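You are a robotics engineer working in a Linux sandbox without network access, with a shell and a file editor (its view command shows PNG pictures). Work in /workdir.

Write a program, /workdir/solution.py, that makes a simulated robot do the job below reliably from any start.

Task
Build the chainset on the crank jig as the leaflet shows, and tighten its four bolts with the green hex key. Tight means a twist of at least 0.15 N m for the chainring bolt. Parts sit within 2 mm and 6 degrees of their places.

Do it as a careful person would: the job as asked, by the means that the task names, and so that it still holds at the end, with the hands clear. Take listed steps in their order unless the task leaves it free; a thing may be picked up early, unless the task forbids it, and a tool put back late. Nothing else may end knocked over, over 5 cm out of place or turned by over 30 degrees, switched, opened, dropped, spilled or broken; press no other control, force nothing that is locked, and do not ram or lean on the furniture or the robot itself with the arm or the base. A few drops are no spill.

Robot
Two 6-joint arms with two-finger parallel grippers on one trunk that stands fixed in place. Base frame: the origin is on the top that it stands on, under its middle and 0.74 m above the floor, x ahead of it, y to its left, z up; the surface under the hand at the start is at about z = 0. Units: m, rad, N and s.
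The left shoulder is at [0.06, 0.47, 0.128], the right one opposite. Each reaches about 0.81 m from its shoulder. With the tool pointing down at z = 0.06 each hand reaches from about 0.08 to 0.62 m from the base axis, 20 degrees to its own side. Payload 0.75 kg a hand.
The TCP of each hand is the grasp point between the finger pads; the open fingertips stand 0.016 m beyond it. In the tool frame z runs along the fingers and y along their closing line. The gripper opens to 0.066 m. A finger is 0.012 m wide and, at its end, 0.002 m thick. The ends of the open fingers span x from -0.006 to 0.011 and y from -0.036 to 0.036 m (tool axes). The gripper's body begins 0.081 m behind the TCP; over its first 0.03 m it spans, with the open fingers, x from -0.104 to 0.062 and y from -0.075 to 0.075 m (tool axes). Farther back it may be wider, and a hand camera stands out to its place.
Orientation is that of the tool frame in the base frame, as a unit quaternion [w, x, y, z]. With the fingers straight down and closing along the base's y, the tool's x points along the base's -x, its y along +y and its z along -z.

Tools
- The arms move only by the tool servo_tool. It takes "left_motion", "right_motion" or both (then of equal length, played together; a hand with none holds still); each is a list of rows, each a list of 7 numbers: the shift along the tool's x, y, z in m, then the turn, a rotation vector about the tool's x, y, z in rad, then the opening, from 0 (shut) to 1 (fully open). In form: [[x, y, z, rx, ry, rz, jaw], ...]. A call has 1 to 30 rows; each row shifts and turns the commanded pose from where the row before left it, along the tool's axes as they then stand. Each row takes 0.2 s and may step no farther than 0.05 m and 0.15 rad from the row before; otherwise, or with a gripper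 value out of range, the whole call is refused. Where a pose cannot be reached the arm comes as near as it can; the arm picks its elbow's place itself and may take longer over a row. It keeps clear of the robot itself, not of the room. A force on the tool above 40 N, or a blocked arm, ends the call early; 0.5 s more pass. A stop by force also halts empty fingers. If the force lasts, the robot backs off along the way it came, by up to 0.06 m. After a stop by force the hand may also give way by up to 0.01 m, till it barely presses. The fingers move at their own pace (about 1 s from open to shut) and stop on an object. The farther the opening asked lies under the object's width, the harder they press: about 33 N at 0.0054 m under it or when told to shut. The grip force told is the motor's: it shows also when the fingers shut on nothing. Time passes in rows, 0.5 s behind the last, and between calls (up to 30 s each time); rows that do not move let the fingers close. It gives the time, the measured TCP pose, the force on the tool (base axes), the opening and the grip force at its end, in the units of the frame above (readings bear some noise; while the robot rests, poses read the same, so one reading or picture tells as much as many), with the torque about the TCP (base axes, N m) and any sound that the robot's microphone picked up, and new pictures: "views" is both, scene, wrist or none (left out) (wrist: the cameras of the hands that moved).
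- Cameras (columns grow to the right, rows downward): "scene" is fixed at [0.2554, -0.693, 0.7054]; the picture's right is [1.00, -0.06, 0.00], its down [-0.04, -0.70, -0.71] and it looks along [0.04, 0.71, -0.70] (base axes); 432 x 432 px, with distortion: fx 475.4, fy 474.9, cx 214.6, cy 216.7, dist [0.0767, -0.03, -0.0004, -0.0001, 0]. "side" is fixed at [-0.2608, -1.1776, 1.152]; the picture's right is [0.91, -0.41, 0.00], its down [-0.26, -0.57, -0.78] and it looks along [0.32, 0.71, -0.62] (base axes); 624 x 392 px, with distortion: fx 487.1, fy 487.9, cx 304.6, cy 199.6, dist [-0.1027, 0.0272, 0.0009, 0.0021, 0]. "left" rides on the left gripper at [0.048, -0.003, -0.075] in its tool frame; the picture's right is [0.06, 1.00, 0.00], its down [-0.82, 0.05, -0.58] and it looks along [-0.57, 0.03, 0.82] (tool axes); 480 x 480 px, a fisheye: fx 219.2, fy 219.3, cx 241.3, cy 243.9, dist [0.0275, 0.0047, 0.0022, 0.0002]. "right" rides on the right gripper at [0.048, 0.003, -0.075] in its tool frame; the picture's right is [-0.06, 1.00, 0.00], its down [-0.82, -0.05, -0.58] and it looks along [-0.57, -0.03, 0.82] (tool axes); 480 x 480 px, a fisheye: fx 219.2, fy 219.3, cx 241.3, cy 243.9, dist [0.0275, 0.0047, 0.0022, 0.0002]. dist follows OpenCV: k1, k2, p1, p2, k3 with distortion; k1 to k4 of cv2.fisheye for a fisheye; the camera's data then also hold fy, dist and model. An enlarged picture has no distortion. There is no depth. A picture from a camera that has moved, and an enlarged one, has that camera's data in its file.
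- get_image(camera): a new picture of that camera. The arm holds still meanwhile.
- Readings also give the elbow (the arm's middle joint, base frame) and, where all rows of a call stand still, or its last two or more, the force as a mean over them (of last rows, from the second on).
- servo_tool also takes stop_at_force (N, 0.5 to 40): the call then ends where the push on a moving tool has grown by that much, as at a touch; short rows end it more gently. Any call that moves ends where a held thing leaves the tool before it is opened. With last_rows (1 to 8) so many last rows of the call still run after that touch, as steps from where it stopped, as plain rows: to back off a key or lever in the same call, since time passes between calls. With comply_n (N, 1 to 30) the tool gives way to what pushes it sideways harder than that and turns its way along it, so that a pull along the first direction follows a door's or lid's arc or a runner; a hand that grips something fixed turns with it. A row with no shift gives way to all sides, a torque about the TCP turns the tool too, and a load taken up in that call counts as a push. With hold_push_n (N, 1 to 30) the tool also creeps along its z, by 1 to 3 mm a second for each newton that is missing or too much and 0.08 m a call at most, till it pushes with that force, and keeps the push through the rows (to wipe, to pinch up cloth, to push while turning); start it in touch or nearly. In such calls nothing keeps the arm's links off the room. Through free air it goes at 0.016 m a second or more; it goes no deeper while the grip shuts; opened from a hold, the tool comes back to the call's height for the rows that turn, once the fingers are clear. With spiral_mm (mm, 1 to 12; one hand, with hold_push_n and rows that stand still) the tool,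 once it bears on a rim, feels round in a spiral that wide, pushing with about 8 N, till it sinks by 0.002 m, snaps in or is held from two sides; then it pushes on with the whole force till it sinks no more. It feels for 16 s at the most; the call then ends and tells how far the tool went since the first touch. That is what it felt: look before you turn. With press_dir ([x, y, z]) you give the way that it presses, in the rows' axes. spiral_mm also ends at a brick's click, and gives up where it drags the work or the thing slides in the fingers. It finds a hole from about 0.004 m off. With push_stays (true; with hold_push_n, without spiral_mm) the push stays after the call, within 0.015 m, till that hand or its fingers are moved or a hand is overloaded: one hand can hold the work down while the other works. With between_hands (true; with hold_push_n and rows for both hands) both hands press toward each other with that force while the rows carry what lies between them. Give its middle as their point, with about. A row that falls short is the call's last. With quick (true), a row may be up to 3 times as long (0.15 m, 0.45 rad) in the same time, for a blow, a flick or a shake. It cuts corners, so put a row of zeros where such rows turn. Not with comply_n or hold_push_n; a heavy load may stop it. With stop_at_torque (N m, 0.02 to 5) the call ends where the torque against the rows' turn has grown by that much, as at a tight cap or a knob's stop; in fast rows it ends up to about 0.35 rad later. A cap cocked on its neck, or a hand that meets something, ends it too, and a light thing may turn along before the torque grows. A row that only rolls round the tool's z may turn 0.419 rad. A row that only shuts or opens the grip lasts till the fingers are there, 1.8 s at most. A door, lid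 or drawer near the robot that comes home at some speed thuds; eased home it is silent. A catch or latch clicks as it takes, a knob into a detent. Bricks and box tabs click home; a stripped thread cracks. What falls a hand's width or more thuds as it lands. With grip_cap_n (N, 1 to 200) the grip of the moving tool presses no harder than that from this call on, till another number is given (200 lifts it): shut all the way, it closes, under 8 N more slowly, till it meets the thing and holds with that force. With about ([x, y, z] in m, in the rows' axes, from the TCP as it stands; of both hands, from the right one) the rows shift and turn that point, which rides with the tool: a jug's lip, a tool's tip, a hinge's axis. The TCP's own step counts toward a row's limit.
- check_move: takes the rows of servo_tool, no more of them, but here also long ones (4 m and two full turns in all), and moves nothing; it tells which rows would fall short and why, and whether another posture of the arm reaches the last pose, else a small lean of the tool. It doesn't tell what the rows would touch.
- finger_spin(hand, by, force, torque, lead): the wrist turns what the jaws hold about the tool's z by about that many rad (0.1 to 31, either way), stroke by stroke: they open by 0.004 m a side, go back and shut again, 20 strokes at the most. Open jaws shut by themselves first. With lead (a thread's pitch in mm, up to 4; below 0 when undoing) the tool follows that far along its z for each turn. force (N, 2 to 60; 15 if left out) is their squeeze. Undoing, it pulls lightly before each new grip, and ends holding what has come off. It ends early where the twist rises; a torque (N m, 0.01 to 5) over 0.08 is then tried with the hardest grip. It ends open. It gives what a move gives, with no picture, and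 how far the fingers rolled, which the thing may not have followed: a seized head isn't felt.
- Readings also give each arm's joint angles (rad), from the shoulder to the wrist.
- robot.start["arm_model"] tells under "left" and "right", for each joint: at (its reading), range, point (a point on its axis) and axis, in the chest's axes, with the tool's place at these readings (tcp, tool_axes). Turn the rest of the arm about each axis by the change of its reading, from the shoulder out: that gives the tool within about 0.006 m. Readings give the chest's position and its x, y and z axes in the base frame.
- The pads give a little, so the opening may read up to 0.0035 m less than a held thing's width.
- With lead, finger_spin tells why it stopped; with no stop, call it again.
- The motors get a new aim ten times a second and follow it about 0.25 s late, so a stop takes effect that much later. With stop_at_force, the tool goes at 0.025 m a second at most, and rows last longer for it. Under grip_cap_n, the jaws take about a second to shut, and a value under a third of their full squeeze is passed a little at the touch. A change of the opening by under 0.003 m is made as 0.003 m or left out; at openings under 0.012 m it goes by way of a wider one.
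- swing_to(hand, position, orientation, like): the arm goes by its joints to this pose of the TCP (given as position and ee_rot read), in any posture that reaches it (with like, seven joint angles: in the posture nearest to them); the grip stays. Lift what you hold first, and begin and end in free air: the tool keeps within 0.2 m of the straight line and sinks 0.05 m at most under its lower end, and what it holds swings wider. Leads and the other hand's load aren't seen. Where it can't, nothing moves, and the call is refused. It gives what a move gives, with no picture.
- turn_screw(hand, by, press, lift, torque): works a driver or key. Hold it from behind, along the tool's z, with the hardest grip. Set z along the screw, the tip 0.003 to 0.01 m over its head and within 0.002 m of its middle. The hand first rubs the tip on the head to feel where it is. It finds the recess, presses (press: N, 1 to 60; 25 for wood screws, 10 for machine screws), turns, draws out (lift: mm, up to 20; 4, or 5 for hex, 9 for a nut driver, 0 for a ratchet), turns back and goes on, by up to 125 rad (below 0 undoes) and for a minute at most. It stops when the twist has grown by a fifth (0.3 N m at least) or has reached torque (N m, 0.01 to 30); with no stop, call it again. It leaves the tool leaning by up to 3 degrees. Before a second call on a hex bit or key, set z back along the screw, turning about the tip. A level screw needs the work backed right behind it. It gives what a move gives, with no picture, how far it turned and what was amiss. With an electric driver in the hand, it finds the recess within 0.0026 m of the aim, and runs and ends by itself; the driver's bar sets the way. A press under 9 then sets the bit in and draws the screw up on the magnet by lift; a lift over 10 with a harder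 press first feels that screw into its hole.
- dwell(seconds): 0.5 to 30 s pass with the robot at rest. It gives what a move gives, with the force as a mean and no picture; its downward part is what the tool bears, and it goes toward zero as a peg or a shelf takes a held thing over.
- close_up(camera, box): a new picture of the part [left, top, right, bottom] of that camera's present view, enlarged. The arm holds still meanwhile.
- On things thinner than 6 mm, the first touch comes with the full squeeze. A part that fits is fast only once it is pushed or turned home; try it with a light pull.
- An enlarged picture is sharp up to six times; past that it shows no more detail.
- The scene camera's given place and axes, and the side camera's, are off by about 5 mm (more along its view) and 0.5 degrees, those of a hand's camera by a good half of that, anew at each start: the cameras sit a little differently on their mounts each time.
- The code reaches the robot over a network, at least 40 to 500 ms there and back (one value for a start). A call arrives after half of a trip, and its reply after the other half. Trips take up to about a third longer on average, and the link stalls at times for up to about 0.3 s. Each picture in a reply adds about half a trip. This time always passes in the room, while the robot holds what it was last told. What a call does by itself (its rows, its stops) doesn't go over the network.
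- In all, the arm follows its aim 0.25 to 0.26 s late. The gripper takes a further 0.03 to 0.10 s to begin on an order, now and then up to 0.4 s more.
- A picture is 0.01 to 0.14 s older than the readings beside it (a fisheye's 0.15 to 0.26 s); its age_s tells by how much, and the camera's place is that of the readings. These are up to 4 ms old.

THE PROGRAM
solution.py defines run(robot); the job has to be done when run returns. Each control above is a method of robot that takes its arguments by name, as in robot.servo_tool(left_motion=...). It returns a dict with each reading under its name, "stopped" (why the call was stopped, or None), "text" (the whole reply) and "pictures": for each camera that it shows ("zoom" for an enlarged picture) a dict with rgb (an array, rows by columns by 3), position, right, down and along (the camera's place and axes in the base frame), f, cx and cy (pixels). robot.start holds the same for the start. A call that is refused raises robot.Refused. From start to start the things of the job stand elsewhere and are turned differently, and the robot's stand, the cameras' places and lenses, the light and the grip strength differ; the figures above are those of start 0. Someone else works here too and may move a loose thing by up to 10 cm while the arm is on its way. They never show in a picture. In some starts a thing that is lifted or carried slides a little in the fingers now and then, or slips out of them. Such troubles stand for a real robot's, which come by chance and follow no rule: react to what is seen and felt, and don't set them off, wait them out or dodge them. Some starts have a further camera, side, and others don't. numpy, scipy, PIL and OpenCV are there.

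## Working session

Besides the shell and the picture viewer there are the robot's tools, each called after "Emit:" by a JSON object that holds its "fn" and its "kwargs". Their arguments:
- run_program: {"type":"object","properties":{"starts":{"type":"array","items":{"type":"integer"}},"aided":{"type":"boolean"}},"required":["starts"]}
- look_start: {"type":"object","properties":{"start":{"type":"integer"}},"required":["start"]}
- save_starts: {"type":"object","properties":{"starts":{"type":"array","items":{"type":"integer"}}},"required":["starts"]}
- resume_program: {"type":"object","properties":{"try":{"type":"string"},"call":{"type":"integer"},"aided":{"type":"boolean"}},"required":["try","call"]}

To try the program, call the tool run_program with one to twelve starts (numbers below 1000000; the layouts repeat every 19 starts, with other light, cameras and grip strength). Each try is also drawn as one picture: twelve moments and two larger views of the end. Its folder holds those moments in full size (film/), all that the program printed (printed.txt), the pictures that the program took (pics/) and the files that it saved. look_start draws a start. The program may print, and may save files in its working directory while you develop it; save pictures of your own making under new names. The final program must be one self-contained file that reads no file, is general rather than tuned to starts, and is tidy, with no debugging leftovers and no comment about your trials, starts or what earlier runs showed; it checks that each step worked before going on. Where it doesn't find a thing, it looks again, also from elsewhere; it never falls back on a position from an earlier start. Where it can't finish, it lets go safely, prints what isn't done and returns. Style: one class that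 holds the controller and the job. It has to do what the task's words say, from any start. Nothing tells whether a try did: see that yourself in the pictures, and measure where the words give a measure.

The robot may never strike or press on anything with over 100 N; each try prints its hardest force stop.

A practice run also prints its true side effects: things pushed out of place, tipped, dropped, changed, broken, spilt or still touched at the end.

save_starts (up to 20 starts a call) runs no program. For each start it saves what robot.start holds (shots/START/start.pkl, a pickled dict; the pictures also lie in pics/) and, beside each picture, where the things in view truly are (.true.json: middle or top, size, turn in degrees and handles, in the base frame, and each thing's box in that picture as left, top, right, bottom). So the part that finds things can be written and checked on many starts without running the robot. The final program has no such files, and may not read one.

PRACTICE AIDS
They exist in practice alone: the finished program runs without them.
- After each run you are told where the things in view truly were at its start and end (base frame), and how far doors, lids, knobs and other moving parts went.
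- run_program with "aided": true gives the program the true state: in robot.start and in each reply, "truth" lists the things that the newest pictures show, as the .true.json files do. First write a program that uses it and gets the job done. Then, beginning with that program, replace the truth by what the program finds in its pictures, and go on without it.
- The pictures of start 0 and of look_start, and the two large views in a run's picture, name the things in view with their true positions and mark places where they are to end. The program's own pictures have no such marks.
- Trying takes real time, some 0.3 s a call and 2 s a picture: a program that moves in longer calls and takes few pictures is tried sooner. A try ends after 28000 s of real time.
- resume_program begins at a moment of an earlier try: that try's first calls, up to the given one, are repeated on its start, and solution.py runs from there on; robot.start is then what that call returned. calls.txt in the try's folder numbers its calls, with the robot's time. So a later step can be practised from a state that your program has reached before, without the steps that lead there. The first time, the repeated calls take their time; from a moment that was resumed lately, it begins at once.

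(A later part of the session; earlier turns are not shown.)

```bash
cd /workdir && cat src/e_core.py src/f_look.py
```

```text
# ---------------------------------------------------------------- the robot's ways

# How far a joint lands from where it is sent.
SCATTER = np.array([1.2, 3.0, 2.5, 2.2, 2.5, 2.2]) * 1e-3
# Likely errors: of the board's place, then for each arm of its foot, its joint readings and its camera's mount.
ARM_ERRORS = np.r_[1.5, 1.5, 2, [0.004] * 3, 0.012, 0.02, 0.025, 0.04, 0.045, 0.045, [3] * 3, [0.006] * 3]
ERRORS = np.r_[9, 9, 3, 0.003, 0.003, 0.014, ARM_ERRORS, ARM_ERRORS]
SLACK = np.diag(np.repeat([0.5, 0.003], 3) ** 2)
GRIP_DOUBT = np.diag([1.2, 0.7, 1.2, 0.025, 0.04, 0.025]) ** 2
SURE = 0.35
SHOULDER_ONLY = np.eye(6)[1]
PARKED = {'left': hand_pose((380, 390, 220), 0), 'right': hand_pose((340, -400, 240), 0)}

# For each kind of part: the points at which it is threaded on, how deep, from what heights it may be let fall home,
# how closely it is aimed (level, height, tilt, yaw), and how far above its seat it may seem once it is there.
FITS = {'crank': Record(bores=[(0, 0, 0), (CRANK_LENGTH, 0, 0)], entry=13, drops=(0, 3), aim=(0.9, 2, 0.014, 0.008), high=2.3),
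        **{kind: Record(bores=np.c_[POSTS, np.zeros(4)], entry=POST_TOP - STACK[kind], drops=drops,
                        aim=(0.6, 1.5, 0.02, 0.008), high=high)
           for kind, drops, high in (('guard', (0, 3, 6), 2.3), ('big', (0, 2, 4), 2.3), ('small', (0,), 1.4))},
        'spacer': Record(bores=[(0, 0, 0)], entry=7, drops=(0, 1, 2.5), aim=(0.6, 1.5, 0.035, 0.1), high=4.5),
        'bolt': Record(bores=[(0, 0, 0)], entry=2, drops=(0,), aim=(0.6, 1.5, 0.035, 0.1), high=2.5),
        'key': Record(bores=[(0, 0, 0)], entry=35, drops=(0,), aim=(0.6, 1.5, 0.025, 0.1), high=5)}
ORDER = [('crank', None), ('guard', None), ('big', None), ('spacer0', 1), ('spacer1', 2), ('spacer2', 0), ('spacer3', 3),
         ('small', None)]
BOLTS = {f'bolt{post}': post for post in (0, 2, 3, 1)}
TIGHT = 0.48


class ChainsetBuilder:
    """Both arms, what is known of the bench (in the board's frame), and the job.

    A step that goes amiss raises RuntimeError; `persist` then clears the hands and takes it up again.
    """

    def __init__(self, robot):
        self.robot = robot
        self.arms = {}
        for k, side in enumerate(SHOULDER):
            lens, read = view_of(robot.start['pictures'][side]), read_pose(robot.start, side)
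            self.arms[side] = Record(side=side, slot=np.arange(18) + 6 + 18 * k, lens=lens, mount=inv(read) @ lens.read,
                                     command=read, jaw=FULL_OPENING, droop=np.zeros(6), trim=np.eye(4), blur=SLACK,
                                     held=None, grip=None, doubt=GRIP_DOUBT, watching=False)
        self.note(robot.start)
        self.base = np.eye(4)
        self.errors, self.error_cov = np.zeros(len(ERRORS)), np.diag(ERRORS ** 2)
        self.sightings = []
        self.places = {'board': np.eye(4), **STANDS, 'key': KEY_STAND, **{f'spacer{k}': PEGS[k] for k in range(4)}}
        self.lost, self.seated = {}, set()

    # ------------------------------------------------------------ where the hands truly are

    def note(self, reply):
        for side, arm in self.arms.items():
            arm.joints = read_joints(reply, side)
            arm.opening = reply[side + '_opening'] * 1000
            arm.torque = reply[side + '_moment'][2]
        return reply

    def other(self, arm):
        return self.arms['left' if arm.side == 'right' else 'right']

    def foot(self, arm):
        """The arm's frame at its shoulder."""
        return nudge(self.errors[:6]) @ self.base @ frame(SHOULDER[arm.side]) @ nudge(self.errors[arm.slot[:6]])

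    def eye(self, arm):
        """The camera's pose in the tool's frame."""
        return arm.mount @ nudge(self.errors[arm.slot[12:]])

    def links(self, arm, joints):
        root = self.foot(arm) @ frame(-SHOULDER[arm.side])
        return [root @ link for link in chain(arm.side, joints + self.errors[arm.slot[6:12]])]

    def tool(self, arm, joints=None):
        return self.links(arm, arm.joints if joints is None else joints)[-1] @ arm.trim

    def joints_for(self, arm, tool):
        """The joint readings at which the tool truly has this pose, or None."""
        joints = backward(arm.side, frame(SHOULDER[arm.side]) @ inv(self.foot(arm)) @ tool @ inv(arm.trim))
        return None if joints is None else wrap(joints - self.errors[arm.slot[6:12]])

    def foresee(self, arm, joints):
        """The camera's pose at these readings (with None: in the tool's frame), and how the errors move it."""
        camera, slopes = self.eye(arm), np.zeros((6, len(ERRORS)))
        slopes[:, arm.slot[12:]] = np.eye(6)
        if joints is not None:
            *links, tool = self.links(arm, joints)
            camera = tool @ camera
            slopes[:, :6] = adjoint(inv(camera))
            slopes[:, arm.slot[:6]] = adjoint(inv(camera) @ self.foot(arm))
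            for column, link, axis in zip(arm.slot[6:12], inv(camera) @ np.array(links), JOINT_AXES):
                slopes[:, column] = np.r_[np.cross(link[:3, 3], link[:3, :3] @ axis), link[:3, :3] @ axis]
        return camera, slopes

    def learn(self, arm, joints, guess, prior, found, slack):
        """Adds what a picture told of the camera's pose, and finds the errors that explain all pictures best."""
        firmness = np.linalg.inv(found.cov) - 0.97 * np.linalg.inv(prior)
        step = np.linalg.solve(firmness, np.linalg.solve(found.cov, found.step))
        scale = np.linalg.inv(np.linalg.cholesky(4 * np.linalg.inv(firmness) + slack))
        alike = [s for s in self.sightings if s.arm is arm and joints is not None and s.joints is not None
                 and np.abs(s.joints - joints).max() < 0.05]
        self.sightings = [s for s in self.sightings if not any(s is other for other in alike[1:])]
        self.sightings.append(Record(arm=arm, joints=joints, pose=guess @ inv(nudge(step)), scale=scale))
        for _ in range(3 if len(self.sightings) < 20 else 1):
            normal, pull = np.diag(ERRORS ** -2.0), -self.errors / ERRORS ** 2
            for sighting in self.sightings:
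                camera, slopes = self.foresee(sighting.arm, sighting.joints)
                miss, rows = sighting.scale @ six_of(inv(camera) @ sighting.pose), sighting.scale @ slopes
                doubt = miss @ np.linalg.solve(np.eye(6) + rows @ self.error_cov @ rows.T, miss)
                normal += rows.T @ rows / (1 + doubt / 25)
                pull += rows.T @ miss / (1 + doubt / 25)
            self.error_cov = np.linalg.inv(normal)
            self.errors = self.errors + self.error_cov @ pull

    # ------------------------------------------------------------ looking

    def bench(self, without=()):
        return [piece(name, pose) for name, pose in self.places.items() if name not in without]

    def hand_pieces(self, arm):
        """The hand and what it holds, in the tool's frame."""
        return [finger_shade(arm.opening)] + ([piece(arm.held, arm.grip)] if arm.held else [])

    def camera(self, arm):
        return self.tool(arm) @ self.eye(arm)

    # ------------------------------------------------------------ looking

    def bench(self, without=()):
        return [piece(name, pose) for name, pose in self.places.items() if name not in without]

    def fixtures(self):
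        """The robot's own parts that stand on the table."""
        return [piece('mast', at(*self.base[:2, 3]))] + [piece('foot', at(*self.foot(arm)[:2, 3]))
                                                         for arm in self.arms.values()]

    def hands(self):
        """Both hands and their loads."""
        return [p for arm in self.arms.values()
                for p in shifted([finger_shade(arm.opening)] + ([piece(arm.held, arm.grip)] if arm.held else []),
                                 self.tool(arm))]

    def screens(self, name=None):
        """All that can hide the named part."""
        return [p for p in self.hands() + self.bench() if p.name != name]

    def camera(self, arm):
        return self.tool(arm) @ self.eye(arm)

    def sees(self, arm, tool, points, margin):
        """Which points the hand's camera has in view, past its fingers, when the tool has this pose."""
        points = apply(inv(tool @ self.eye(arm)), points)
        hidden = hidden_by(shifted([finger_shade(arm.opening)], inv(self.eye(arm))), points)
        return (norm(project(arm.lens, points) - arm.lens.centre) < arm.lens.size[0] / 2 - margin) & ~hidden

    def photo(self, arm, points, pad):
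        """A close-up, by the hand's camera, of those of the points that the fingers leave in sight."""
        points = np.atleast_2d(points)
        shown = self.sees(arm, self.tool(arm), points, 30)
        points = apply(inv(self.camera(arm)), points[shown] if shown.any() else points)
        pixels = project(arm.lens, points)
        half = int(np.clip(np.ptp(pixels, axis=0).max() / 2 + arm.lens.f[0] * np.arctan(pad / norm(points).min()), 38, 140))
        middle = (pixels.min(0) + pixels.max(0) - arm.lens.size) / 2
        column, row = (arm.lens.size / 2 + unit(middle) * min(norm(middle), 232 - half)).astype(int).tolist()
        reply = self.robot.close_up(camera=arm.side, box=[column - half, row - half, column + half, row + half])
        return view_of(reply['pictures']['zoom'])

    def take_bearings(self, arm, view, unsure=(), bent=False):
        """Tells from the known things in a picture where the camera is; an arm `bent` by a touch teaches nothing."""
        camera = self.camera(arm)
        slopes = self.foresee(arm, arm.joints)[1]
        arm.blur = 2 * (slopes @ self.error_cov @ slopes.T + SLACK * (5 if bent else 1))
        screens = self.hands() + [p for p in self.bench() if p.name in unsure]
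        found = match(view, shifted(self.bench(unsure), inv(camera)), shifted(screens, inv(camera)), np.eye(4), arm.blur)
        if found.score < 0.3 or found.count < 40:
            return
        if not bent:
            self.learn(arm, arm.joints, camera, arm.blur, found, SLACK)
        arm.trim = inv(self.links(arm, arm.joints)[-1]) @ camera @ inv(found.motion) @ inv(self.eye(arm))
        arm.blur = np.linalg.inv(np.linalg.inv(4 * found.cov) + np.linalg.inv(arm.blur))

    def study_fingers(self, arm):
        """Tells from the fingers' outline how the camera sits on the hand."""
        view = self.photo(arm, apply(self.tool(arm), (0, 0, 0)), arm.opening + 12)
        mount = arm.slot[12:]
        prior = 2 * self.error_cov[np.ix_(mount, mount)] + SLACK
        found = match(view, shifted([finger_outline(arm.opening)], inv(self.eye(arm))), [], np.eye(4), prior)
        if found.score > 0.6:
            self.learn(arm, None, self.eye(arm), prior, found, 0.02 * SLACK)
            arm.trim = np.eye(4)
        return found.score > 0.6

    def find_board(self, pictures):
        """Tells from the fixed cameras' pictures where the robot stands from the board."""
        kit, trials = self.bench(), []
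        for view in [view_of(picture) for name, picture in pictures.items() if name not in self.arms]:
            yaws = [at(yaw=yaw * DEG) for yaw in range(0, 360, 2)]
            for score, pose in sweep(view, view.read, kit, [], level_grid((350, 0, 18), 560, 4), yaws, 1):
                seen = inv(view.read) @ pose
                found = match(view, shifted(kit, seen), [], seen, np.diag([8, 8, 6, 0.01, 0.01, 0.025]) ** 2)
                trials.append((score + found.score, pose @ nudge(found.step)))
        score, pose = max(trials, key=lambda trial: trial[0], default=(0, np.eye(4)))
        self.base = inv(at(*pose[:2, 3], 0, bearing(pose[:, 0])))
        return score > 0.42

    def measure(self, arm, view, name, guess, spread):
        """The pose of a part near a guess, and how well the picture bears it out."""
        back = inv(self.camera(arm))
        pivot = back @ frame(apply(guess, MIDDLES[kind_of(name)]))
        prior = np.diag(np.square(spread)) + adjoint(inv(pivot)) @ arm.blur @ adjoint(inv(pivot)).T
        found = match(view, [piece(name, back @ guess)], shifted(self.screens(name), back), pivot, prior)
        return inv(back) @ found.motion @ back @ guess, found.score

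    def identify(self, arm, view, name, point, span):
        """As `measure`, for a part that rests in any way within `span` of a point."""
        kind, camera, heights = kind_of(name), self.camera(arm), self.ground([name])[0]
        levels, cell, spread = (2, 20, 42, 62), 2.2, (3, 3, 8, 0.08, 0.08, 0.05)
        if kind in ROUND:
            levels, areas = np.unique(height_at(heights, level_grid(point, 16, 1)), return_counts=True)
            levels, cell, spread = levels[(areas > 60) & (levels < 80)], 0.4, (0.4, 0.4, 0.2, 0.02, 0.02, 0.06)
        trials = []
        for level in levels:
            ray = camera[:3, 3] - point
            grid = level_grid(point + ray * (level + 5 - point[2]) / ray[2], span + 30 * cell, cell)
            poses = [at(z=level, yaw=yaw * DEG) @ rest for rest, yaws in RESTS[kind] for yaw in yaws]
            for score, pose in sweep(view, camera, [piece(name, np.eye(4))], self.screens(name), grid, poses, 2):
                under = height_at(heights, circle(4.5, apply(pose, MIDDLES[kind])[:2]))
                if kind not in ROUND or np.mean(under == level) > 0.25:
                    trials.append((score, pose))
        found = [(None, 0.0)]
        for score, pose in sorted(trials, key=lambda trial: -trial[0])[:1 if kind in ROUND else 3]:
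            pose, fit = self.measure(arm, view, name, pose, spread)
            found.append((pose, (score + fit) / 2 if kind == 'bolt' else fit))
        return max(found, key=lambda trial: trial[1])

    def in_sight(self, arm, view, points):
        """Which points of the bench a picture shows."""
        back = inv(self.camera(arm))
        shown = in_picture(view, apply(back, points)) & (points[..., 2] < 80) & (points[..., 1] < LEAFLET_FOOT)
        shown[shown] = self.sees(arm, self.tool(arm), points[shown], 35)
        shown[shown] = ~hidden_by(shifted(self.screens() + self.fixtures(), back), apply(back, points[shown]), 1.5)
        return shown

    def suspects(self, arm, view, name, spot, heights):
        """Points round a spot at which a wide picture, and close-ups of its specks, seem to show such a part."""
        trials = []
        if kind_of(name) in ROUND:
            grid, eye = draped(heights, level_grid(spot, 260, 1.5)), self.camera(arm)
            for row, col in specks(view, apply(inv(eye), grid), grid[..., 2], self.in_sight(arm, view, grid))[:6]:
                ray = eye[:3, 3] - grid[row, col]
                point = grid[row, col] + 5 * ray / ray[2]
                trials.append(self.identify(arm, self.photo(arm, point, 24), name, point, 10))
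        else:
            trials.append(self.identify(arm, view, name, spot, 150))
        return [apply(pose, MIDDLES[kind_of(name)]) for pose, score in sorted(trials, key=lambda trial: -trial[1])
                if score > SURE]

    def search(self, names, centre, spread):
        """Looks from one place after another, the likeliest first, till it has found these parts of one kind."""
        missing, heights = list(names), terrain(self.bench())[0]
        cells = draped(self.ground()[0], level_grid((0, 0, 0), 520, 8))
        unseen = (1 + (norm(cells - centre) / spread) ** 2 / 4) ** -2
        unseen *= (cells[..., 2] < 74) & (cells[..., 1] > -300) & (cells[..., 1] < LEAFLET_FOOT)
        for roll in (0, 1, -1) * 4:
            likely = cv2.GaussianBlur(unseen, (0, 0), 8, borderType=cv2.BORDER_CONSTANT)
            spot = cells[np.unravel_index(likely.argmax(), likely.shape)]
            arm = self.hover(spot, 280, roll)
            view = self.photo(arm, spot, 220)
            self.take_bearings(arm, view)
            unseen *= np.where(self.in_sight(arm, view, cells), 0.15, 1 - 0.5 * (norm(cells - spot) < 90))
            for point in self.suspects(arm, view, missing[0], spot, heights):
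                small = kind_of(missing[0]) in ROUND
                arm = self.hover(point, 190 if small else 240, roll)
                view = self.photo(arm, point, 40 if small else 130)
                self.take_bearings(arm, view)
                pose, score = self.identify(arm, view, missing[0], point, 12 if small else 50)
                if score > SURE + 0.06:
                    self.places[missing.pop(0)] = pose
                if not missing:
                    return
        raise RuntimeError(f'{" and ".join(missing)} cannot be found')

    def lose(self, name, pose):
        """Notes that a part is no longer where it was thought to be."""
        self.places.pop(name, None)
        self.seated.discard(name)
        self.lost[name] = apply(pose, MIDDLES[kind_of(name)])

    def look_at(self, arm, name, pose):
        view = self.photo(arm, outline(name, pose), 28)
        self.take_bearings(arm, view, [name])
        return view

    def check_place(self, arm, name, spread):
        """Looks at a part where it should lie, and notes where it does."""
        guess, kind = self.places[name], kind_of(name)
        view = self.look_at(arm, name, guess)
        if kind == 'bolt' and name not in self.seated:
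            pose, score = self.identify(arm, view, name, apply(guess, MIDDLES[kind]), 2.5 * spread[0])
        else:
            pose, score = self.measure(arm, view, name, guess, spread)
        if score < SURE:
            self.lose(name, guess)
            raise RuntimeError(f'{name} is no longer where it was')
        self.places[name] = pose

    def check_seat(self, arm, name, seat):
        """Looks whether a part sits in its seat; if not, it counts as lost, or as lying where it is seen."""
        fit, self.places[name] = FITS[kind_of(name)], seat
        pose, score = self.measure(arm, self.look_at(arm, name, seat), name, seat, (0.6, 0.6, 2, 0.02, 0.02, 0.015))
        miss = np.abs(apply(inv(seat) @ pose, fit.bores) - fit.bores)
        if score < SURE:
            del self.places[name]
        elif norm(miss[:, :2]).max() < 0.8 + fit.high / 2 and miss[:, 2].max() < fit.high:
            self.seated.add(name)
        else:
            self.places[name] = pose
        return name in self.seated

    def measure_grip(self, arm, view):
        """Tells from the hand's own camera how the held part lies in the fingers."""
        back, trials = inv(self.eye(arm)), []
        screens = shifted([finger_shade(arm.opening + 2.5)], back) + shifted(self.bench(), inv(self.camera(arm)))
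        for swing, widen in [(0, 1)] + [(swing, 10) for swing in (0, 0.35, -0.35, 0.7, -0.7, 1.1, -1.1)]:
            if swing and max(trial[0] for trial in trials) > SURE + 0.03:
                break
            guess = back @ PADS @ frame(turn=EY * swing) @ inv(PADS) @ arm.grip
            found = match(view, [piece(arm.held, guess)], screens, back @ PADS, widen * GRIP_DOUBT)
            trials.append((found.score - 0.02 * (widen > 1), inv(back) @ found.motion @ guess))
        score, grip = max(trials, key=lambda trial: trial[0])
        if score < SURE - 0.05:
            raise RuntimeError(f'{arm.held} is not to be seen in the fingers')
        ray = unit(self.eye(arm)[:3, 3] - PADS[:3, 3])
        arm.grip, arm.doubt = grip, block_diag(4 * np.outer(ray, ray), 2 * GRIP_DOUBT[3:, 3:])

    def watch_load(self, arm):
        """Corrects the grip by where the other hand's camera sees the load's lower end, though not by how far off."""
        watcher, tool = self.other(arm), self.tool(arm)
        view = self.photo(watcher, apply(tool @ arm.grip, [(0, 0, -12), (0, 0, 14)]), 24)
        self.take_bearings(watcher, view)
        back = inv(self.camera(watcher))
        pivot = back @ tool @ PADS
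        prior, ray = arm.doubt + np.diag([0.2, 0.2, 0.2, 0.003, 0.003, 0.003]) ** 2, 0.03 * inv(pivot)[:3, 3]
        loose = prior + block_diag(np.outer(ray, ray) + 0.06 * np.eye(3), 1e-5 * np.eye(3))
        found = match(view, [piece(arm.held, back @ tool @ arm.grip)], shifted(self.screens(arm.held), back), pivot, loose)
        if found.score > SURE - 0.05:
            share = prior @ np.linalg.inv(loose)
            arm.grip = PADS @ nudge(share @ found.step) @ inv(PADS) @ arm.grip
            arm.doubt = prior - share @ prior + 4 * share @ found.cov @ share.T

    def check_load(self, arm, below, bent=False):
        """Looks at the held part and the pose below that it is to have; gives the pose that it has."""
        if arm.opening < 4:
            raise RuntimeError(f'{arm.held} has left the fingers')
        trim = arm.trim
        if arm.held == 'key' and arm.grip[2, 2] < -0.7:
            view = self.photo(arm, below[:3, 3], 60)
        else:
            view = self.photo(arm, np.vstack([outline(arm.held, pose) for pose in (self.tool(arm) @ arm.grip, below)]), 16)
            self.measure_grip(arm, view)
        self.take_bearings(arm, view, bent=bent)
        if self.other(arm).watching:
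            self.watch_load(arm)
        pose = self.tool(arm) @ arm.grip
        if bent:
            arm.trim = trim
        return pose
```

```bash
cd /workdir && cat src/g_move.py src/h_handle.py
```

```text
    # ------------------------------------------------------------ moving

    def ground(self, without=()):
        return terrain(self.bench(without) + self.fixtures())

    def ease(self, arm, tool):
        return leeway(arm.side, self.joints_for(arm, tool))

    def play(self, arm, aims, rest=1):
        """Sends the motors a run of aims (joint angles), a row each."""
        rows, jaw, arm.watching = [], float(arm.jaw / FULL_OPENING), False
        for aim in aims:
            step = six_of(inv(arm.command) @ forward(arm.side, np.clip(aim, JOINT_LOW + 0.02, JOINT_HIGH - 0.02)))
            parts = int(max(norm(step[:3]) / 48, norm(step[3:]) / (0.145 if norm(step[:5]) > 1e-8 else 0.4))) + 1
            for way in [arm.command @ nudge(step * (k + 1) / parts) for k in range(parts)]:
                rows.append((six_of(inv(arm.command) @ way) * np.repeat([0.001, 1], 3)).round(8).tolist() + [jaw])
                arm.command = way
        rows += [[0.0] * 6 + [jaw]] * rest
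        for first in range(0, len(rows), 30):
            reply = self.note(self.robot.servo_tool(**{arm.side + '_motion': rows[first:first + 30]}))
            if reply['stopped'] or 'out of reach' in reply['text']:
                arm.command = read_pose(reply, arm.side)
                raise RuntimeError(f'the {arm.side} arm did not finish a move')

    def steer(self, arm, path, rest=1, free=True):
        """Takes the joints through these readings, with their aims leading by their play and droop."""
        aims, start, turned_at, way = [], arm.joints, arm.joints, np.zeros(6)
        for joints in path:
            going = (np.abs(joints - turned_at) > 0.4 * SCATTER) | ((joints - turned_at) * way > 0)
            way, turned_at = np.where(going, np.sign(joints - turned_at), way), np.where(going, joints, turned_at)
            aims.append(joints + lead(joints, way) + arm.droop)
        self.play(arm, aims, rest)
        if free:
            arm.droop = np.clip(arm.droop + 0.35 * np.abs(way) * np.clip(path[-1] - arm.joints, -0.02, 0.02), -0.04, 0.04)

    def set_jaw(self, arm, opening):
        rest = 2 + int(abs(opening - arm.opening) / 12)
        arm.jaw = min(opening, FULL_OPENING)
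        self.play(arm, [], rest)

    def within_reach(self, arm, tool):
        """Joint readings for a pose on the way, drawn toward the shoulder if it lies too far."""
        inward = unit((self.foot(arm) - tool)[:3, 3] * (1, 1, 0))
        for shift in range(0, 150, 3):
            joints = self.joints_for(arm, frame(inward * shift) @ tool)
            if joints is not None and joints[2] > 0.4 and joints[4] < JOINT_HIGH[4] - 0.03:
                return joints
        raise RuntimeError(f'the {arm.side} arm cannot reach a pose on its way')

    def line(self, arm, start, goal, pace):
        step = six_of(inv(start) @ goal)
        count = int(max(norm(step[:3]), 250 * norm(step[3:])) / pace) + 1
        return [self.within_reach(arm, start @ nudge(step * (k + 1) / count)) for k in range(count)]

    def slide(self, arm, goal, pace=10.0, free=True):
        """Moves the tool in a straight line, by `pace` millimetres a row."""
        self.steer(arm, self.line(arm, self.tool(arm), goal, pace), free=free)

    def sink(self, arm, goal, within=0.8, tries=4):
        """Takes the tool to a goal's height by the shoulder alone."""
        extra = 0.0
        for _ in range(tries):
            short = (self.tool(arm) - goal)[2, 3]
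            if abs(short) > within:
                rate = (self.tool(arm, arm.joints + 1e-3 * SHOULDER_ONLY) - self.tool(arm))[2, 3] / 1e-3
                turns = np.linspace(0, (short + extra) / rate, int(abs(short) / 3) + 3)[1:]
                self.steer(arm, [arm.joints - SHOULDER_ONLY * turn for turn in turns], free=False)
                extra = 0.5 * np.clip((self.tool(arm) - goal)[2, 3], -3, 3)

    def twist(self, arm, by, point=(0, 0, 0)):
        """Turns the motors' aim about the tool's z through a point of the tool."""
        turns = np.linspace(0, by, int(abs(by) / 0.39) + 3)[1:]
        self.play(arm, [backward(arm.side, arm.command @ about(point, turn)) for turn in turns])

    def travel(self, arm, goal):
        """Takes the tool and its load to a pose in free air, over all that stands between and round the mast."""
        start, end = self.tool(arm), self.within_reach(arm, goal)
        step = six_of(inv(start) @ goal)
        count = int(max(norm(step[:3]) / 24, norm(step[3:]) / 0.09, np.abs(end - arm.joints).max() / 0.09)) + 1
        shares = np.linspace(0, 1, 3 * count + 1)
        shares = 0.5 * shares + 0.5 * np.sin(shares * np.pi / 2) ** 2
        direct = [self.tool(arm, arm.joints + (end - arm.joints) * share) for share in shares]
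        points = np.vstack([HAND_POINTS, finger_points(max(arm.opening, arm.jaw)),
                            outline(arm.held, arm.grip) if arm.held else np.zeros((0, 3))])
        heights, routes = self.ground()[10], []
        for bulge in (0, 50, 110, 180):
            poses = [at(y=bulge * np.sin(np.pi * share) ** 0.7) @ pose for share, pose in zip(shares.clip(0, 0.999999), direct)]
            cruise = max(pose[2, 3] + 16 - headroom(heights, apply(pose, points)) for pose in poses)
            routes.append((cruise + 0.3 * bulge, [at(z=max(0, cruise - pose[2, 3])) @ pose for pose in poses[::3]]))
        poses = min(routes, key=lambda route: route[0])[1]
        path = self.line(arm, start, poses[0], 15) + [self.within_reach(arm, pose) for pose in poses[1:]]
        self.steer(arm, path + self.line(arm, poses[-1], self.tool(arm, end), 15))

    def upright(self, arm, point, roll, lean=0.0, carried=(0, 0, 0)):
        """The tool pointing down, rolled against the arm's plane, with one of its points at a place."""
        pose = hand_pose((0, 0, 0), bearing(point - self.foot(arm)[:3, 3]) - roll, lean)
        return frame(point - apply(pose, carried)) @ pose

    def hover(self, point, height, roll=0.0):
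        """Brings a free hand's camera to a height, as nearly over a point as it can; gives that arm."""
        heights, options = self.ground()[10], []
        points = np.vstack([HAND_POINTS, finger_points(FULL_OPENING)])
        for arm, back, forth, swing in itertools.product(self.arms.values(), range(-120, 400, 30), (0, 60, -60, 140, -140),
                                                         (0, 0.7, -0.7, 1.6, -1.6)):
            outward = (point - self.foot(arm)[:3, 3]) * (1, 1, 0)
            place = np.r_[point[:2], height] - back * unit(outward) + forth * EY
            cost = np.hypot(back, forth) + 30 * abs(swing) + 0.1 * norm(self.tool(arm)[:3, 3] - place)
            options += [] if arm.held else [(cost, arm, place, swing)]
        for _, arm, place, swing in sorted(options, key=lambda option: option[0]):
            pose = self.upright(arm, place, roll + swing, 0.1, arm.mount[:3, 3])
            if self.ease(arm, pose) > 0.08 and all(headroom(heights, apply(at(y=-y) @ pose, points)) > 18 for y in (0, 25)):
                self.park(self.other(arm))
                arm.jaw = FULL_OPENING
                self.travel(arm, pose)
                return arm
        raise RuntimeError('no hand finds a place to look from')

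    def stand_by(self, arm, point):
        """Brings the hand's camera to where it sees a point from the side, clear of the hand that works there."""
        ground, worker, options = self.ground(), self.other(arm), []
        home, hand = bearing(self.foot(arm)[:3, 3] - point), shifted([finger_shade(worker.opening, 3)], self.tool(worker))
        for side, swing, lean, (out, up) in itertools.product(np.arange(-1.2, 1.3, 0.3), (0.3, -0.3, 0.7, -0.7),
                                                              (0.65, 0.9, 1.05), ((165, 125), (140, 135))):
            place = point + np.r_[polar(out, home + side), up]
            pose = hand_pose((0, 0, 0), home + side + swing, lean)
            pose = frame(place - (pose @ arm.mount)[:3, 3]) @ pose
            cost = self.strain(arm, pose, 0) + 0.3 * abs(side) + up / 30
            if cost < np.inf and self.sees(arm, pose, [point], 50).all():
                across = abs(unit(place - point) @ self.tool(worker)[:3, 1]) * (worker.held != 'key')
                hidden = hidden_by(shifted(hand, frame(-place)), point - place + np.outer((0, 6, 12), EZ)).sum()
                options.append((cost + 2 * across + hidden + crowding(ground, pose, finger_points(FULL_OPENING)), pose))
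        for cost, pose in sorted(options, key=lambda option: option[0]):
            if cost < np.inf and hands_apart(pose, self.tool(worker)) > 50:
                arm.jaw = 30
                if apart(pose, self.tool(arm), 150) > 12:
                    self.travel(arm, pose)
                arm.watching = True
                return

    def park(self, arm):
        goal = nudge(self.errors[:6]) @ self.base @ PARKED[arm.side]
        if apart(self.tool(arm), goal, 150) > 40:
            self.travel(arm, goal)

    def settle(self, arm, goal, point, limits, above=0.0, tries=8):
        """Trims the joints till a point of the tool is within `limits` (level, height, tilt, yaw) of its goal.

        The joints stick and slip, so as few as possible are moved. With `above` the tool stays so much short
        of the goal along the way that the shoulder alone would take it.
        """
        weights = 1 / np.array(limits)[[0, 0, 1, 2, 2, 3]]
        for tries_left in range(tries, -1, -1):
            tool = self.tool(arm)
            axes = np.array([link[:3, :3] @ axis for link, axis in zip(self.links(arm, arm.joints), JOINT_AXES)])
            levers = apply(tool, point) - np.array(self.links(arm, arm.joints))[:6, :3, 3]
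            slopes = np.c_[np.cross(axes, levers), axes].T
            sinking = slopes[:, 1] / slopes[2, 1]
            miss = np.r_[apply(goal, point) - apply(tool, point), six_of(goal @ inv(tool))[3:]] + above * sinking
            scale = np.diag(weights)
            if above:
                scale[:2, 2] = -weights[:2] * sinking[:2]
            miss, slopes = scale @ miss, scale @ slopes
            if max(norm(miss[:2]), abs(miss[2]), norm(miss[3:5]), abs(miss[5])) < 1 or not tries_left:
                return bool(tries_left)
            options = []
            for used in list(itertools.product((0, 1), repeat=6))[1:]:
                turns = np.linalg.lstsq(slopes * used, miss, rcond=None)[0]
                options.append((np.sum((miss - slopes @ turns) ** 2) + 0.15 * np.sum((slopes * used * SCATTER) ** 2), turns))
            turns = min(options, key=lambda option: option[0])[1]
            self.steer(arm, [arm.joints + turns])


    # ------------------------------------------------------------ planning

    def strain(self, arm, tool, rise):
        """A cost for how hard a pose, and one above it, is to reach."""
        joints = self.joints_for(arm, tool) if tool[2, 2] < 0.3 else None
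        ease = leeway(arm.side, joints)
        if ease > 0.07 and rise:
            ease = min(ease, self.ease(arm, at(z=rise) @ tool) + 0.05)
        return 6 * max(0, 0.4 - ease) + 0.05 * abs(joints[5]) if ease > 0.07 else np.inf

    def picks(self, name, ground):
        """The ways in which either arm can take a part from where it lies, the best first."""
        kind, pose, found = kind_of(name), self.places[name], []
        for (number, (tool, width, cost)), gap in itertools.product(enumerate(pinches(kind, pose)), (5, 2.5)):
            cost += (5 - gap) / 4 + crowding(ground, tool, finger_points(width + 2 * gap))
            found += [Record(cost=cost + self.strain(arm, tool, 30), arm=arm, name=name, number=number, tool=tool,
                             grip=grip_of(kind, pose, tool), width=width, gap=gap, from_top=False)
                      for arm in self.arms.values() if cost < np.inf]
        return sorted((pick for pick in found if pick.cost < np.inf), key=lambda pick: pick.cost)

    def placing(self, arm, grip, width, seats, drops, ground, least=np.inf):
        """The best of the seats for a part that is held so, and how far above it the fingers have to let go."""
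        best = Record(cost=least, seat=None, drop=0)
        for seat, extra in seats:
            tool = seat @ inv(grip)
            cost = extra + self.strain(arm, tool, 25) if extra < best.cost else np.inf
            if cost < best.cost:
                squeeze, drop = min((crowding(ground, at(z=drop) @ tool, finger_points(width + 4)) + 0.1 * drop, drop)
                                    for drop in drops)
                if cost + squeeze < best.cost:
                    best = Record(cost=cost + squeeze, seat=seat, drop=drop)
        return best

    def plan(self, name, seats, least=np.inf):
        """The best pick for taking a part from where it lies to one of the seats, or None."""
        ground, best = self.ground([name]), None
        for pick in self.picks(name, ground)[:300]:
            place = self.placing(pick.arm, pick.grip, pick.width, seats, FITS[kind_of(name)].drops, ground, least - pick.cost)
            if place.seat is not None:
                best, least = pick, pick.cost + place.cost
        return best

    def stopovers(self, name, seats, ground):
        """Free places, each with a cost, from which a part can be taken straight to one of its seats."""
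        kind = kind_of(name)
        if kind in LARGE:
            return [(STANDS[kind] @ at(yaw=k * np.pi / 2), 0) for k in range(4 if kind in RIMS else 1)]
        rest, onward, found = RESTS[kind][0][0], [], []
        for (tool, width, cost), arm in itertools.product(pinches(kind, rest)[:36], self.arms.values()):
            cost += self.placing(arm, grip_of(kind, rest, tool), width, seats, FITS[kind].drops, ground).cost
            onward.append((cost, arm, tool, finger_points(width + 10)))
        onward = sorted(onward, key=lambda way: way[0])[:4]
        for x, y, yaw in itertools.product(range(-140, 141, 40), (5, 30, 55), range(0, 360, 20)):
            spot = at(x, y, BOARD_TOP, yaw * DEG)
            if height_at(ground[10], apply(spot, 1.5 * outline(name, rest))).max() <= BOARD_TOP:
                found.append((spot @ rest, min(cost + self.strain(arm, spot @ tool, 30) + crowding(ground, spot @ tool, fingers)
                                               for cost, arm, tool, fingers in onward)))
        return sorted(found, key=lambda seat: seat[1])

    # ------------------------------------------------------------ taking and placing

    def pinch(self, pick):
        """Brings the open fingers round a part from close by, looking at it on the way, and shuts them."""
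        arm, name, goal, kind = pick.arm, pick.name, pick.tool, kind_of(pick.name)
        for back, spread in ((16, (3, 3, 0.5, 0.01, 0.01, 0.06)), (9, (0.7, 0.7, 0.3, 0.01, 0.01, 0.02))):
            self.check_place(arm, name, np.maximum(spread, (kind == 'key') * np.repeat([1.5, 0.02], 3)))
            tools = pinches(kind, self.places[name], pick.from_top)
            goal = tools[pick.number % len(tools)][0]
            if apart(goal, pick.tool, 30) > 8:
                raise RuntimeError(f'{name} has moved')
            arm.jaw = pick.width + 2 * pick.gap
            self.slide(arm, frame(back * way_out(goal)) @ goal)
        if way_out(goal) is EZ:
            self.settle(arm, goal, PADS[:3, 3], (0.9, 3, 0.025, 0.03), above=9, tries=4)
            self.sink(arm, goal)
        else:
            self.slide(arm, goal, 5)
            self.settle(arm, goal, PADS[:3, 3], (1.2, 1, 0.02, 0.03), tries=4)
        slip = (inv(self.tool(arm) @ PADS) @ goal @ PADS)[:3, 3] * (1, 0, 1)
        self.set_jaw(arm, 0)
        if not pick.width - 4 < arm.opening < pick.width + 2:
            raise RuntimeError(f'the fingers missed {name}')
        arm.held, arm.grip = name, frame(slip) @ grip_of(kind, self.places.pop(name), goal)
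        self.seated.discard(name)

    def take(self, pick):
        """Fetches a part, lifts it and looks at how it is held."""
        if pick is None:
            raise RuntimeError('no hand can take the part where it lies')
        arm = pick.arm
        self.park(self.other(arm))
        arm.jaw = max(pick.width + 2 * pick.gap, 30)
        self.travel(arm, frame(42 * way_out(pick.tool)) @ pick.tool)
        self.pinch(pick)
        self.slide(arm, at(z=50 if pick.name == 'key' else 25) @ self.tool(arm), 6)
        self.check_load(arm, self.tool(arm) @ arm.grip)

    def approach(self, arm, seats, drops, above):
        """Carries the held part to a height over the seat that its grip suits best; gives that placing."""
        for _ in range(4):
            grip = arm.grip
            place = self.placing(arm, grip, arm.opening + 1, seats, drops, self.ground())
            if place.seat is None:
                break
            goal = at(z=above) @ place.seat @ inv(grip)
            if apart(goal, self.tool(arm), 150) > 60:
                self.park(self.other(arm))
                self.travel(arm, goal)
            else:
                self.slide(arm, goal)
            self.check_load(arm, at(z=above - 14) @ place.seat)
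            if apart(grip, arm.grip, 30) < 4:
                return place
            seats = [(place.seat, -1), *seats]
        raise RuntimeError(f'{arm.held} lies badly in the fingers')

    def thread(self, arm, mouth, depth, sway):
        """Aims the load at the pose where it enters, bears down and wiggles; true once it has gone `depth` in."""
        fit, goal = FITS[kind_of(arm.held)], mouth @ inv(arm.grip)
        middle = np.mean(fit.bores, 0)
        self.settle(arm, goal, apply(arm.grip, middle), fit.aim, above=3.5, tries=5)
        self.sink(arm, at(z=-4.5) @ goal, 1.5, 2)
        for radius in (0, 1.0, 2.2):
            if radius or sway > 0.1:
                poses = [at(*polar(radius * np.sin(np.pi * t), 6 * np.pi * t), -4.5)
                         @ about(apply(mouth, middle), sway * np.sin(2 * np.pi * t)) @ goal for t in np.linspace(0, 1, 29)]
                self.steer(arm, [self.within_reach(arm, pose) for pose in poses], free=False)
            miss = apply(inv(mouth) @ self.check_load(arm, mouth, bent=True), fit.bores) - fit.bores
            if norm(miss[:, :2]).max() > 3.5:
                break
            if miss[:, 2].max() < -depth and norm(miss[:, :2]).max() < 1.8:
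                return True
        self.slide(arm, at(z=12) @ self.tool(arm), 5, free=False)
        return False

    def fit_on(self, arm, seats):
        """Threads the held part on to what it sits on, and lets it go there; false if it will not go."""
        name, fit = arm.held, FITS[kind_of(arm.held)]
        for _ in range(5):
            place = self.approach(arm, seats, fit.drops, fit.entry + 14)
            seats, mouth = [(place.seat, -1), *seats], at(z=fit.entry) @ place.seat
            self.slide(arm, at(z=5) @ mouth @ inv(arm.grip), 5)
            if name in BOLTS and not self.other(arm).watching:
                self.stand_by(self.other(arm), mouth[:3, 3])
            self.check_load(arm, mouth)
            if self.thread(arm, mouth, min(1.8, fit.entry / 2), 0.012):
                self.slide(arm, at(z=place.drop - 0.5) @ place.seat @ inv(arm.grip), 3, free=False)
                self.let_go(arm)
                if not self.check_seat(arm, name, place.seat):
                    self.lose(name, place.seat)
                return True
        return False

    def lay_down(self, arm, seats):
        """Sets the held part down on the board: at one of the seats or, failing that, just as it hangs."""
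        name, ground, drops = arm.held, self.ground(), (0, 1, 2.5)
        loose = self.placing(arm, arm.grip, arm.opening + 1, seats, drops, ground).seat is None
        if loose:
            points = np.vstack([outline(name, arm.grip), finger_points(arm.opening + 8)])
            tools = [self.upright(arm, np.array([x, y, 0]), roll, carried=apply(arm.grip, MIDDLES[kind_of(name)]))
                     for x, y, roll in itertools.product(range(-240, 241, 40), (30, 60), (0, 1.5, -1.5))]
            tools = [at(z=1.5 - headroom(ground[10], apply(tool, points))) @ tool for tool in tools]
            goal = min(tools, key=lambda tool: self.strain(arm, tool, 20) + tool[2, 3] / 3)
            self.park(self.other(arm))
            self.travel(arm, at(z=14) @ goal)
        else:
            place = self.approach(arm, seats, drops, 14)
            goal = at(z=place.drop + 0.3) @ place.seat @ inv(arm.grip)
        self.slide(arm, at(z=4) @ goal, 5)
        self.sink(arm, goal, tries=2)
        self.let_go(arm)
        if loose:
            self.lose(name, self.places[name])

    def let_go(self, arm):
        """Opens the fingers as far as there is room, and takes them away."""
        tool, ground = self.tool(arm), self.ground()
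        gap = next((gap for gap in (16, 10) if crowding(ground, tool, finger_points(arm.opening + gap)) < 1.5), 6.5)
        self.places[arm.held], arm.held = tool @ arm.grip, None
        self.set_jaw(arm, arm.opening + gap)
        self.slide(arm, frame(24 * way_out(tool)) @ tool, 6)
        self.set_jaw(arm, 46)

    def advance(self, name, seats):
        """Takes a part one step nearer to its seat, from wherever it is; true once it is seen to sit there."""
        holder, fit = next((arm for arm in self.arms.values() if arm.held == name), None), FITS[kind_of(name)]
        if holder:
            suits = self.placing(holder, holder.grip, holder.opening + 1, seats, fit.drops, self.ground()).seat is not None
            if not (suits and self.fit_on(holder, seats)):
                self.lay_down(holder, self.stopovers(name, seats, self.ground()))
        elif name not in self.places:
            seat = seats[0][0]
            if norm(self.lost[name] - apply(seat, MIDDLES[kind_of(name)])) < fit.entry + 25:
                self.check_seat(self.hover(self.lost[name], 230), name, seat)
            if name not in self.places:
                self.search([name], self.lost[name], 50)
        elif name not in self.seated:
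            self.take(self.plan(name, seats, 4 if name in BOLTS else np.inf)
                      or self.plan(name, self.stopovers(name, seats, self.ground([name]))))
        return name in self.seated

    def recover(self):
        """After a mishap: notes what the hands have lost, and takes them clear of the work."""
        for arm in sorted(self.arms.values(), key=lambda arm: bool(arm.held)):
            self.play(arm, [], 2)
            self.places.pop(arm.held, None)
            if arm.held and arm.opening < 4:
                self.lose(arm.held, self.tool(arm) @ arm.grip)
                arm.held = None
            if not arm.held and arm.jaw < 12:
                self.set_jaw(arm, max(arm.opening + 7, 13))
            if apart(self.tool(arm), self.base @ PARKED[arm.side], 150) > 60:
                self.slide(arm, frame(24 * (EZ if arm.held else way_out(self.tool(arm)))) @ self.tool(arm), 6, free=False)

    def persist(self, step, *args):
        """Repeats a step till it tells that its work is done, recovering from mishaps in between."""
        mishaps, cleared = [], 0
        for _ in range(30):
            try:
                if len(mishaps) > cleared:
                    self.recover()
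                    cleared = len(mishaps)
                if step(*args):
                    return
            except RuntimeError as mishap:
                mishaps.append(str(mishap))
                if len(mishaps) > 9 or mishaps[-4:] == [str(mishap)] * 4:
                    raise
        raise RuntimeError('it took too many tries')
```

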